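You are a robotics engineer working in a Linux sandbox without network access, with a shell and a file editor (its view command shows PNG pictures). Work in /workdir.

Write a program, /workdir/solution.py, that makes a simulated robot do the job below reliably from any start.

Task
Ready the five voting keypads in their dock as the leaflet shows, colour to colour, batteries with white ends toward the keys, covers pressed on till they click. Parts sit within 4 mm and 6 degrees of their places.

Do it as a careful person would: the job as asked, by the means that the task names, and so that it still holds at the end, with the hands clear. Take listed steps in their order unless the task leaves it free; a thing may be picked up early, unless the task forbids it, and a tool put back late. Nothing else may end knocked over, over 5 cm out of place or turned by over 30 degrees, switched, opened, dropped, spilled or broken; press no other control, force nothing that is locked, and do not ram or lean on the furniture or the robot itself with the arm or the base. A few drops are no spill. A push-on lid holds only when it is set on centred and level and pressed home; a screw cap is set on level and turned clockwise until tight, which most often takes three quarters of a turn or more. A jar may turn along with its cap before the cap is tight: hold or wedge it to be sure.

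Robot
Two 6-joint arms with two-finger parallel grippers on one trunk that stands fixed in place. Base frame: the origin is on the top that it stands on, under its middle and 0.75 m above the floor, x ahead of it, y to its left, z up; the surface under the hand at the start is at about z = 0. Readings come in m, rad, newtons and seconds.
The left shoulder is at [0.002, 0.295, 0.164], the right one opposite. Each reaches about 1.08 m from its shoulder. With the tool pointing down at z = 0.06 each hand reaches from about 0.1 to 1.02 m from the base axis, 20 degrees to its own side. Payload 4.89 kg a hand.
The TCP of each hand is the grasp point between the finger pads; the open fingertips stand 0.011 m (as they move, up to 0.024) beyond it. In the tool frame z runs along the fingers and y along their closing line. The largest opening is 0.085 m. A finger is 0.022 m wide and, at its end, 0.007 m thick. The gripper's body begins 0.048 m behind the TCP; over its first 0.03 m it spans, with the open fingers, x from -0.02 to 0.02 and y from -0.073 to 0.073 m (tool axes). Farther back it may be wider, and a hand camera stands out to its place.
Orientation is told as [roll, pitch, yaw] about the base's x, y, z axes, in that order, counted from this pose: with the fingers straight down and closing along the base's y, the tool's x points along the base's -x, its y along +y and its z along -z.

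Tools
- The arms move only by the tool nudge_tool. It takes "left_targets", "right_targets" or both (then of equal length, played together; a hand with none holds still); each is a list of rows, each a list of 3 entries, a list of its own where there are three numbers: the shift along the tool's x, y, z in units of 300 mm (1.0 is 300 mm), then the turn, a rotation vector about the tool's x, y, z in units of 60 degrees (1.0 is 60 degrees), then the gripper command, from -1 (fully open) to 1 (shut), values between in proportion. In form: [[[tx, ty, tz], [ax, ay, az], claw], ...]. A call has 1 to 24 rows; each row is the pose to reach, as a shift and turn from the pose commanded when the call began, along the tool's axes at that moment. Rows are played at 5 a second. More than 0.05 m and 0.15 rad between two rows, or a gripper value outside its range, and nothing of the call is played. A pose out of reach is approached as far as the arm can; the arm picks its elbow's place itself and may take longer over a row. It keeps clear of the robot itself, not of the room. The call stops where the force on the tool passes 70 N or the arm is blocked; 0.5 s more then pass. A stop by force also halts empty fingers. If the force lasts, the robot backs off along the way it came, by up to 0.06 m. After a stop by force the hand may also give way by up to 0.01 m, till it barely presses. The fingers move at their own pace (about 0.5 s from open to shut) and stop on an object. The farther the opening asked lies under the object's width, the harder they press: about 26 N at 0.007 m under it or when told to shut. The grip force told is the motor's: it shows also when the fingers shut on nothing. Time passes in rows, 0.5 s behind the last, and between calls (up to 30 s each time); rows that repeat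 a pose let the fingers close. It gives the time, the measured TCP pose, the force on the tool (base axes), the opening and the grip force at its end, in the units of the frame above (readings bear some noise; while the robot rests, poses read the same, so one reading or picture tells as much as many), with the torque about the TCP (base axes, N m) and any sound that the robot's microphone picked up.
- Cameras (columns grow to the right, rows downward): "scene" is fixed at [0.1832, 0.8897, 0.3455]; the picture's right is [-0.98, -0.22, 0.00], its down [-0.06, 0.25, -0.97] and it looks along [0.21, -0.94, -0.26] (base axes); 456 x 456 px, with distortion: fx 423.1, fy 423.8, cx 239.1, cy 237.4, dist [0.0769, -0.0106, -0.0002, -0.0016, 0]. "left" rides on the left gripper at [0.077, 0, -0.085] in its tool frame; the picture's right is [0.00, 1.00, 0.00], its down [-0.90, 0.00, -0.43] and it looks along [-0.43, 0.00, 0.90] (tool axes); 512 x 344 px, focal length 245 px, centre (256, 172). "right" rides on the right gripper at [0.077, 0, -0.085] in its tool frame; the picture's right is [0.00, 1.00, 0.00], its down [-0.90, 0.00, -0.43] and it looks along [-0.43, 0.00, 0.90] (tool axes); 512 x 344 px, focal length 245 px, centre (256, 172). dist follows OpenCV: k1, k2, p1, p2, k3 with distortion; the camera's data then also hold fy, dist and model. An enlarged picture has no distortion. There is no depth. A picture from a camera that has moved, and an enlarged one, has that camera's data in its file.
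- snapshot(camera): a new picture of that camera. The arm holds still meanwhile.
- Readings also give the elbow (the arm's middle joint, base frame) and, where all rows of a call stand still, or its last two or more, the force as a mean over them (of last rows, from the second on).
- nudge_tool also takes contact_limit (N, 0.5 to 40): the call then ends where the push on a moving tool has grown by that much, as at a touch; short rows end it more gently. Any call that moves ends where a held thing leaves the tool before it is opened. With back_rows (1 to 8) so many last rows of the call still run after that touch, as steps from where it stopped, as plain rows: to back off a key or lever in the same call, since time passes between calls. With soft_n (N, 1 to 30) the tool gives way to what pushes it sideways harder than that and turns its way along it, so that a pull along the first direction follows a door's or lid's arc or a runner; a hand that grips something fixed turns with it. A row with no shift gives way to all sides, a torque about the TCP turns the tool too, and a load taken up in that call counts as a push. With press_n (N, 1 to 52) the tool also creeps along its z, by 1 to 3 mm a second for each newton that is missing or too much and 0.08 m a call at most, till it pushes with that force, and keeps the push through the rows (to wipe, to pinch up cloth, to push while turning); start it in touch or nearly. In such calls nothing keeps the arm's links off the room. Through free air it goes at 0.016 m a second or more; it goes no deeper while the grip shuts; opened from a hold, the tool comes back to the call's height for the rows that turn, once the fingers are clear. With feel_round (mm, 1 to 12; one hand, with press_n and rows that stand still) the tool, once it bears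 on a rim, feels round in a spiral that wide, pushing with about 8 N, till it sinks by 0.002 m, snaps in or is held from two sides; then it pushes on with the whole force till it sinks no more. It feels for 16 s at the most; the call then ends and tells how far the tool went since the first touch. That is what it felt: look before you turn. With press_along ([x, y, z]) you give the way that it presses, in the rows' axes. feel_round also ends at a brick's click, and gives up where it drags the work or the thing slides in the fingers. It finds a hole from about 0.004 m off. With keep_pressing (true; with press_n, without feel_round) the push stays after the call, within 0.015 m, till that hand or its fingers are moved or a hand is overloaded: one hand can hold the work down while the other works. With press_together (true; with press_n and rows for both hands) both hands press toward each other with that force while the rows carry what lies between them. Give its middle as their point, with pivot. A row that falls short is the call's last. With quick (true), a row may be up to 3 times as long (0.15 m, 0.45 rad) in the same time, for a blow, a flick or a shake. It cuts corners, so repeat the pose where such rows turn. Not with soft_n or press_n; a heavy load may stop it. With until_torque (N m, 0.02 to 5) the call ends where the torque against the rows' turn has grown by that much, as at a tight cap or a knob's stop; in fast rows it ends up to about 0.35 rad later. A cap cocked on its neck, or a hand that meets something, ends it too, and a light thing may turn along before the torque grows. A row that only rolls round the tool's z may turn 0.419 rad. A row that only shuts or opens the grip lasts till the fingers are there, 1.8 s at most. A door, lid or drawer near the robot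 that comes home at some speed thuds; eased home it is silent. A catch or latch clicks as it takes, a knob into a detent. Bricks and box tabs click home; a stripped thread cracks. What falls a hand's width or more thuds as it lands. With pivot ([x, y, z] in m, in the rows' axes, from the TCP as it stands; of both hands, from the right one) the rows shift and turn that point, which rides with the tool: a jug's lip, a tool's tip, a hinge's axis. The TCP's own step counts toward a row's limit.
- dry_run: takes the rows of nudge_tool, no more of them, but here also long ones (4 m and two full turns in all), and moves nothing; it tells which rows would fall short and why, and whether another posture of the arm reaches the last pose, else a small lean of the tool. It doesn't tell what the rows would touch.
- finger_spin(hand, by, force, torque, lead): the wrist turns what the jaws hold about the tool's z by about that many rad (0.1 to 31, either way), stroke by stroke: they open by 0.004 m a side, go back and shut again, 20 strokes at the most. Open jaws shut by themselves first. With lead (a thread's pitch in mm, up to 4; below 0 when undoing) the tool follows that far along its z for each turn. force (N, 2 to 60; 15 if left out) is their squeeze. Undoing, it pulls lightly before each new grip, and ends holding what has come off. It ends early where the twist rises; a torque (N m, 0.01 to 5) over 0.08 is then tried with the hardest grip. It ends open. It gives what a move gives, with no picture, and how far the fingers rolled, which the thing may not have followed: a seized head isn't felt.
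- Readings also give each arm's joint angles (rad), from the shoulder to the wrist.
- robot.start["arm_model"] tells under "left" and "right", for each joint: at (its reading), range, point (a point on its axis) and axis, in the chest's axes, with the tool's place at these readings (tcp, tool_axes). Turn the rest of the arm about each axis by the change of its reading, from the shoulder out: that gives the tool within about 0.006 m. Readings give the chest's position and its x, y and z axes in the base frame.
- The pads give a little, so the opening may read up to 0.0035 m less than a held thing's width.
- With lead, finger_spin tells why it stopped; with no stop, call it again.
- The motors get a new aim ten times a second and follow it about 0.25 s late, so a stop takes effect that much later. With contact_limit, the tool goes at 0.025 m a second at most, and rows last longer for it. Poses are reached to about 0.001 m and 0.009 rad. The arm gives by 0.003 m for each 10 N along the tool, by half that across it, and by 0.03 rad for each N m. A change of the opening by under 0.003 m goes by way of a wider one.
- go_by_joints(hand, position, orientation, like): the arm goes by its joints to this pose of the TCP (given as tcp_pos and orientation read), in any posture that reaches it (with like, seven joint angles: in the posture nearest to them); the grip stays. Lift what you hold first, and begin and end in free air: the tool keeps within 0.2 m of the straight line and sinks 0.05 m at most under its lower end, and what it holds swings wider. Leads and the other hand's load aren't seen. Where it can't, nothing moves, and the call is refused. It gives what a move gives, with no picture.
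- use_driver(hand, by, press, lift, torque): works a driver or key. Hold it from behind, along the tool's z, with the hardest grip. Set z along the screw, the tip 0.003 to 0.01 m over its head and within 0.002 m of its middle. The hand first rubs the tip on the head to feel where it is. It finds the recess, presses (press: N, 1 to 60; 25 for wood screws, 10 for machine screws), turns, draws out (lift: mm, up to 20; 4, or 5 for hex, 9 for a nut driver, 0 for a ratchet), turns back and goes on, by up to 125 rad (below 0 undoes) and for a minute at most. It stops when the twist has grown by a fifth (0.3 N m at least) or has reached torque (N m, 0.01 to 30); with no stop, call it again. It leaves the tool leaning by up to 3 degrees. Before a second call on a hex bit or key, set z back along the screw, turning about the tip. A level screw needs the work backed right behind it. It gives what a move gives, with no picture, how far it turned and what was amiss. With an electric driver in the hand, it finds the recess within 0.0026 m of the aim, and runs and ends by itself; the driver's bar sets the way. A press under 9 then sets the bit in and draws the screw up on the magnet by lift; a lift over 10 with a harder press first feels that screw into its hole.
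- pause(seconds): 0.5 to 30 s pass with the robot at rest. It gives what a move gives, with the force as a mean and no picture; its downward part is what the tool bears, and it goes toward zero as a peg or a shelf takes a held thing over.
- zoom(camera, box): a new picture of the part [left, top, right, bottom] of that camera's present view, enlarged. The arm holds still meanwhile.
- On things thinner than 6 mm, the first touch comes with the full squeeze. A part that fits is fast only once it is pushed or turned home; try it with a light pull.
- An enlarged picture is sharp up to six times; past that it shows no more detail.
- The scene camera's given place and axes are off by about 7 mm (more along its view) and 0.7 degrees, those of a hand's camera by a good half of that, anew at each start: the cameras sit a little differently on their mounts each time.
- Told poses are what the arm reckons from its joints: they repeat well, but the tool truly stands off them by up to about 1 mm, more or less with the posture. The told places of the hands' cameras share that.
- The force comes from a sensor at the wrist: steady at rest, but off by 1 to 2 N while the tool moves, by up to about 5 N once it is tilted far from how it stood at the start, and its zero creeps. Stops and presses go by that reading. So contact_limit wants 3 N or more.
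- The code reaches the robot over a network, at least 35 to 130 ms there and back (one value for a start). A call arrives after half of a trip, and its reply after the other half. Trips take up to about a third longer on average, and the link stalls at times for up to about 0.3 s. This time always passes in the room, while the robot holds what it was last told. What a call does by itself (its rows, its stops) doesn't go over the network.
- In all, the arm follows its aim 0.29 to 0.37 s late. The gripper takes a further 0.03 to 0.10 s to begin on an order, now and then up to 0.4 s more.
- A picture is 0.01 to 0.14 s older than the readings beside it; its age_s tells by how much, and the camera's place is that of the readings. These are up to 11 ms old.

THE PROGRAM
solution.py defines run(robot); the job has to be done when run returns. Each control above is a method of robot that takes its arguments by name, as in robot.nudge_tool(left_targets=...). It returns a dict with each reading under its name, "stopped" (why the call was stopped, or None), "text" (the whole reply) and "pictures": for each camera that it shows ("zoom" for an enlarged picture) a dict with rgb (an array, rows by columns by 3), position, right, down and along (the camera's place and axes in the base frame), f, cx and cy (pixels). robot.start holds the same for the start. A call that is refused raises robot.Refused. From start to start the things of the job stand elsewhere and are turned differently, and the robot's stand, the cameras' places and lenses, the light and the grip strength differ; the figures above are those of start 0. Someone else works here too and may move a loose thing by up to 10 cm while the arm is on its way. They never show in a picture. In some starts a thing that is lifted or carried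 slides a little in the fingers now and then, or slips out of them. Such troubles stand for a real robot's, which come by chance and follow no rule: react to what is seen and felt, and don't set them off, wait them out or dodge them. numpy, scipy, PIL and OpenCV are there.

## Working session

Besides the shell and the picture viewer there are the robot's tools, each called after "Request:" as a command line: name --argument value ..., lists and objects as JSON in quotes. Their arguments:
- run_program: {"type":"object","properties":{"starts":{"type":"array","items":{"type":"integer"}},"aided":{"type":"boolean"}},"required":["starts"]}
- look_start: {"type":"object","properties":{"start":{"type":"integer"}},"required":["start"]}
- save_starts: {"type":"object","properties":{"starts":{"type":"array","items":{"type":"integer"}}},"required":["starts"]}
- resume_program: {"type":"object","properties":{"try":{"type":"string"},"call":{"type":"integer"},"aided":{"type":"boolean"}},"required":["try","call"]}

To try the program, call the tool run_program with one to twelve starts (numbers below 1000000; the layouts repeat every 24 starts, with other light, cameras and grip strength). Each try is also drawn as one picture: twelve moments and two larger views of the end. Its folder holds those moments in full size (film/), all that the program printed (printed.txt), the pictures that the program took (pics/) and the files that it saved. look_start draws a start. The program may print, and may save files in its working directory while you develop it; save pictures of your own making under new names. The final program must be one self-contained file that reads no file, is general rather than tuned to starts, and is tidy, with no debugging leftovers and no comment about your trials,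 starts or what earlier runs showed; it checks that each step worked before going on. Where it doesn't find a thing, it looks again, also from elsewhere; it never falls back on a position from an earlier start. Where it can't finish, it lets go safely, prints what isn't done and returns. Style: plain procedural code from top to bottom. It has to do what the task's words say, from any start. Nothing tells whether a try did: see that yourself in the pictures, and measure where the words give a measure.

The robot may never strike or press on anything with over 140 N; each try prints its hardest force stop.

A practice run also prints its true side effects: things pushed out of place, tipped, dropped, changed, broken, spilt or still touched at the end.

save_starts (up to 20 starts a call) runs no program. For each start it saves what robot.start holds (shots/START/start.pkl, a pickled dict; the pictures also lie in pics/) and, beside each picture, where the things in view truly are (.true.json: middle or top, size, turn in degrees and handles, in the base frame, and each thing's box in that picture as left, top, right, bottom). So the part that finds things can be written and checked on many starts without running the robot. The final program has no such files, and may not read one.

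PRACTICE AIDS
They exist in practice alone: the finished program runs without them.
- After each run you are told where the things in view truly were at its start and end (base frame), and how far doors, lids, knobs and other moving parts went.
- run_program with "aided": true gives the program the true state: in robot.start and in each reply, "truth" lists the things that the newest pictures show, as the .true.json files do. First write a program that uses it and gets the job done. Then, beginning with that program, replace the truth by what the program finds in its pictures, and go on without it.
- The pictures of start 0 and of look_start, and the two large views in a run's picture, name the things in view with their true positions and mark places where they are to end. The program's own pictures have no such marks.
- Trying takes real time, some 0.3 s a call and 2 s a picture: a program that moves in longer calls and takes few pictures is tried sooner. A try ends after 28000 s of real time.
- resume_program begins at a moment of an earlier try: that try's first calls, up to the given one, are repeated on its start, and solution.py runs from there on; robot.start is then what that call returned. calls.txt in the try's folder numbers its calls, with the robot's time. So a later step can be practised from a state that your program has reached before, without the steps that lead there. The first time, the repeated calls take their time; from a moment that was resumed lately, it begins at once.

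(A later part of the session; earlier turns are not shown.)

View /workdir/tmp/a.png

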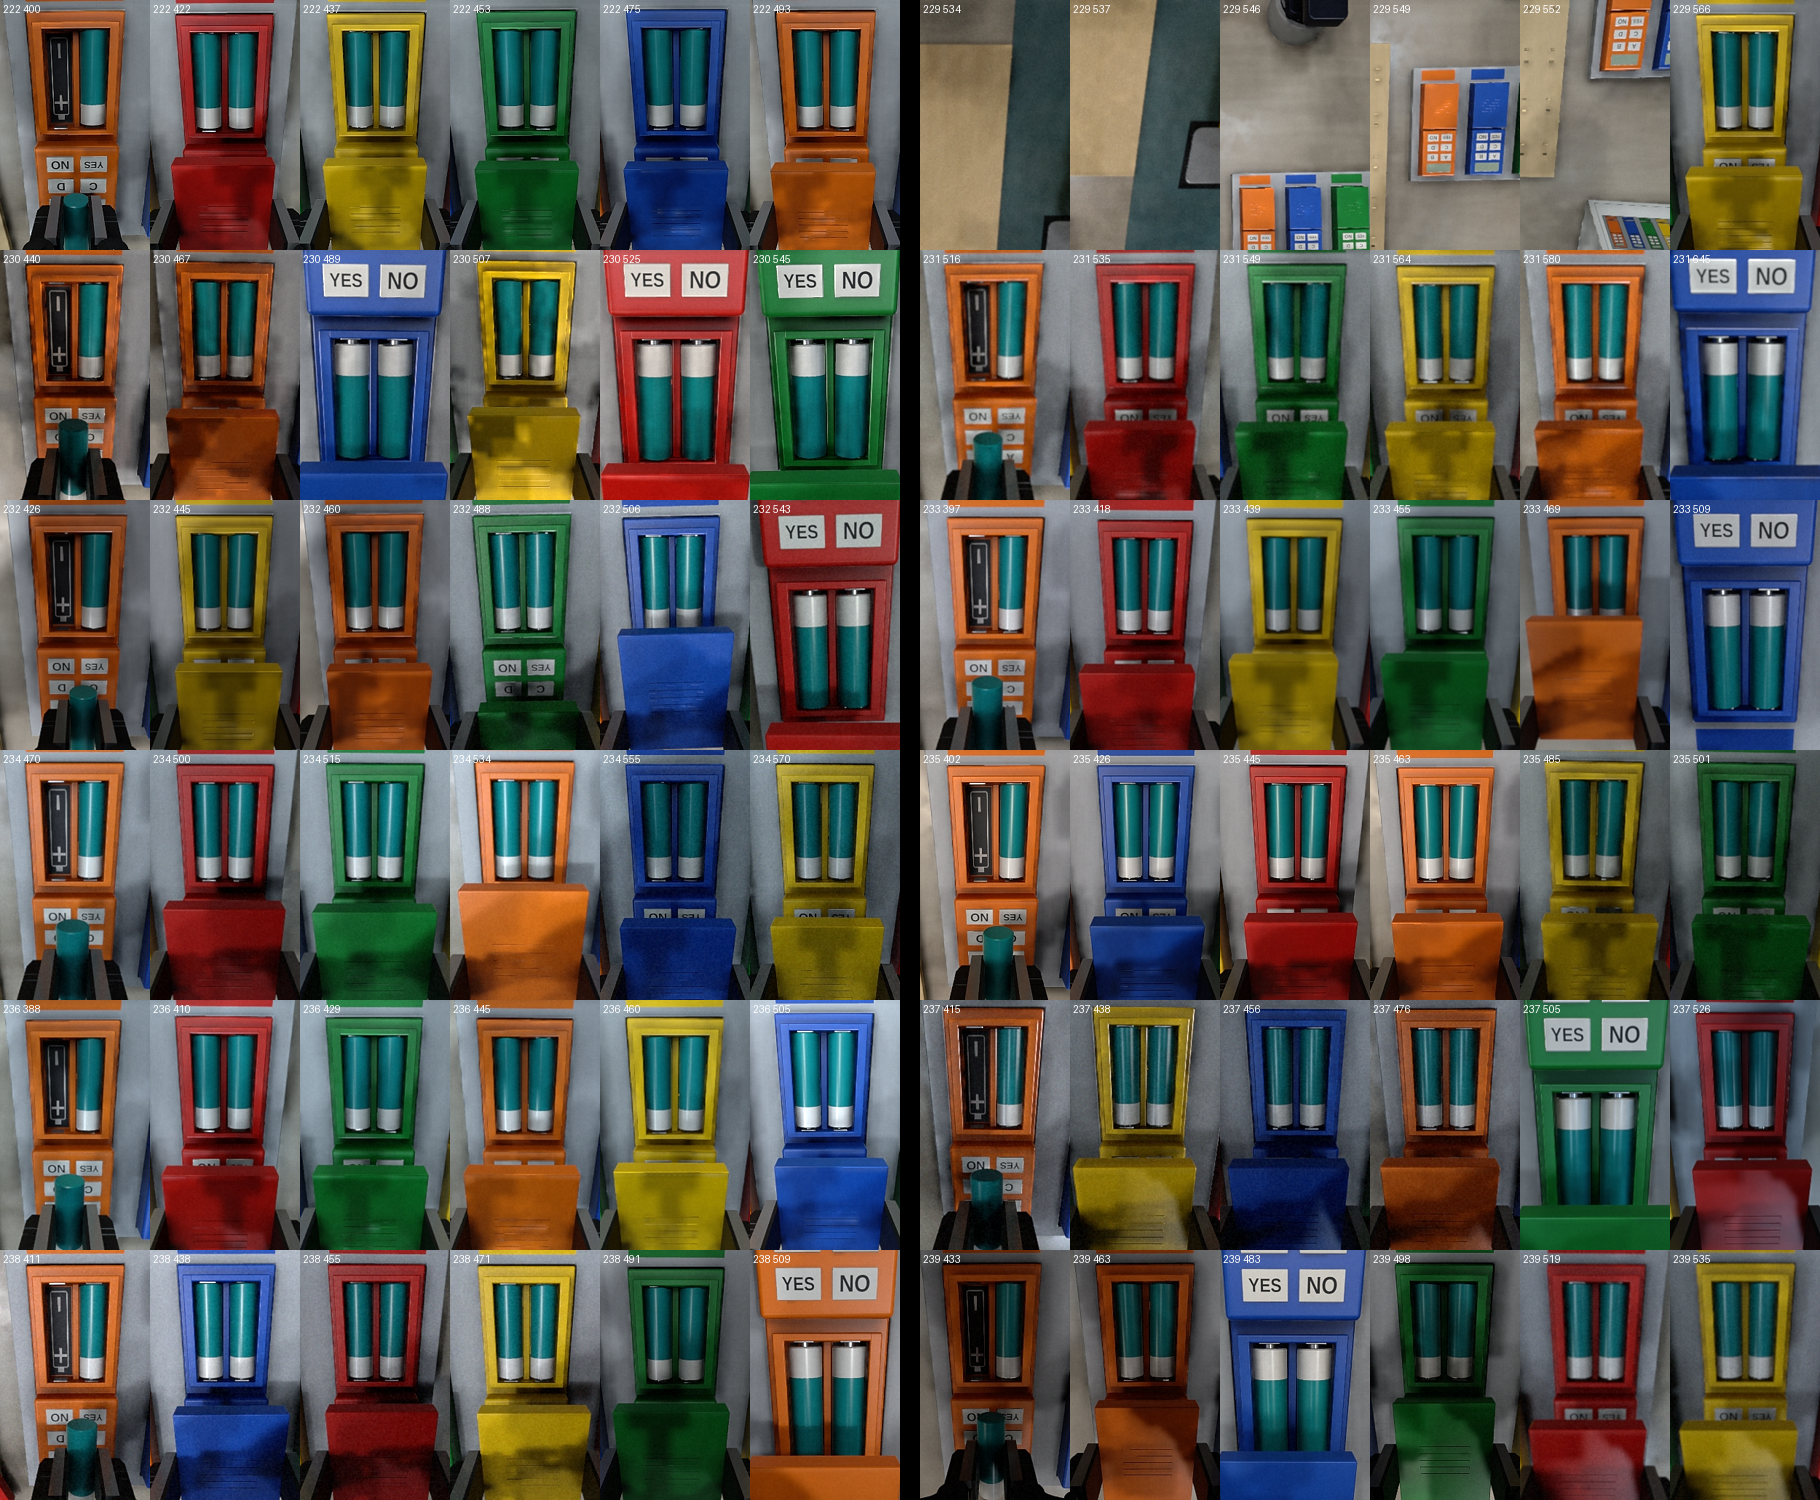

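```bash
cd /workdir && python3 - <<'EOF'
from PIL import Image, ImageDraw
import glob, os
r = "runs/041_start229"
idx = {int(os.path.basename(p).split("_")[0]): p for p in glob.glob(r + "/pics/*_zoom.png")}
pairs = [idx[n] for n in sorted(idx) if n - 1 in idx and n < 530][-8:]
sheet = Image.new("RGB", (384*4, 258*2))
for j, p in enumerate(pairs):
    im = Image.open(p).convert("RGB").resize((384, 258)).point(lambda v: min(255, int(v*1.4)))
    ImageDraw.Draw(im).text((3, 3), os.path.basename(p), fill=(255, 255, 255))
    sheet.paste(im, (384*(j % 4), 258*(j//4)))
sheet.save("tmp/a.png")
EOF
cat runs/040_start222/printed.txt runs/041_start*/printed.txt | sort | uniq -c; cmp solution.py runs/041_start229/solution.py && echo tested-file-in-place
```

```text
     13 All five keypads are ready in their dock.
      1 Setback: the battery is not where it was.
      5 Setback: the battery slipped out.
      1 Setback: the blue keypad slipped out.
      2 Setback: the left arm was held up.
      1 Setback: the orange keypad was not gripped.
      1 Setback: the yellow cover slipped out.
tested-file-in-place
```

View /workdir/tmp/a.png

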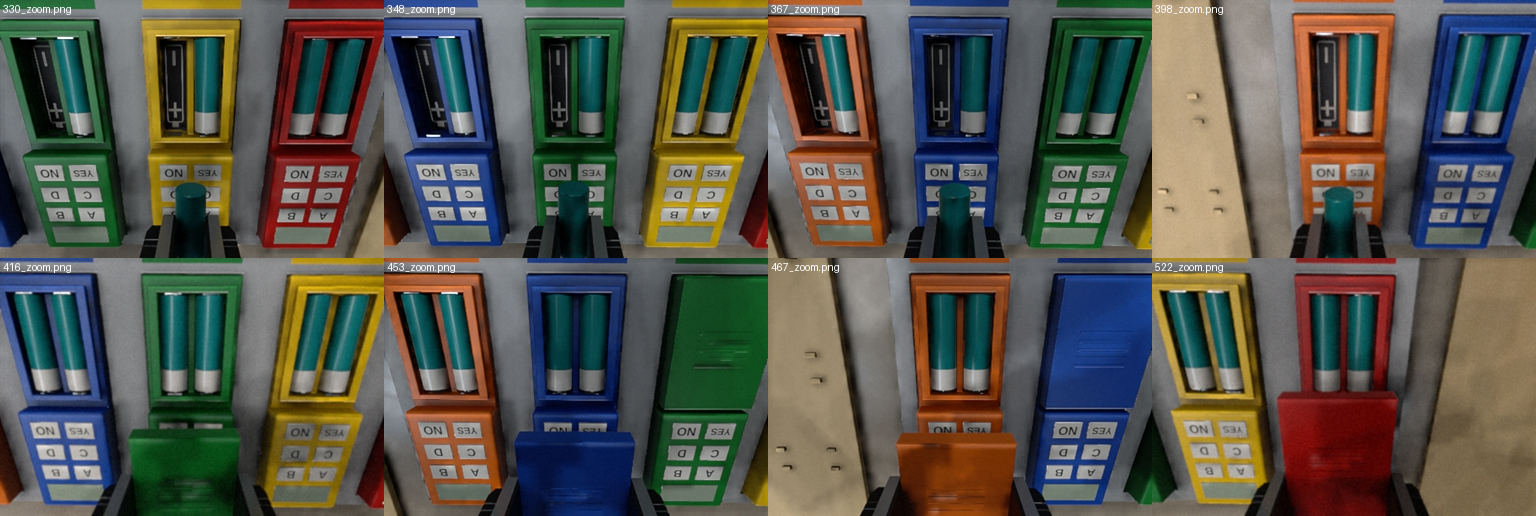

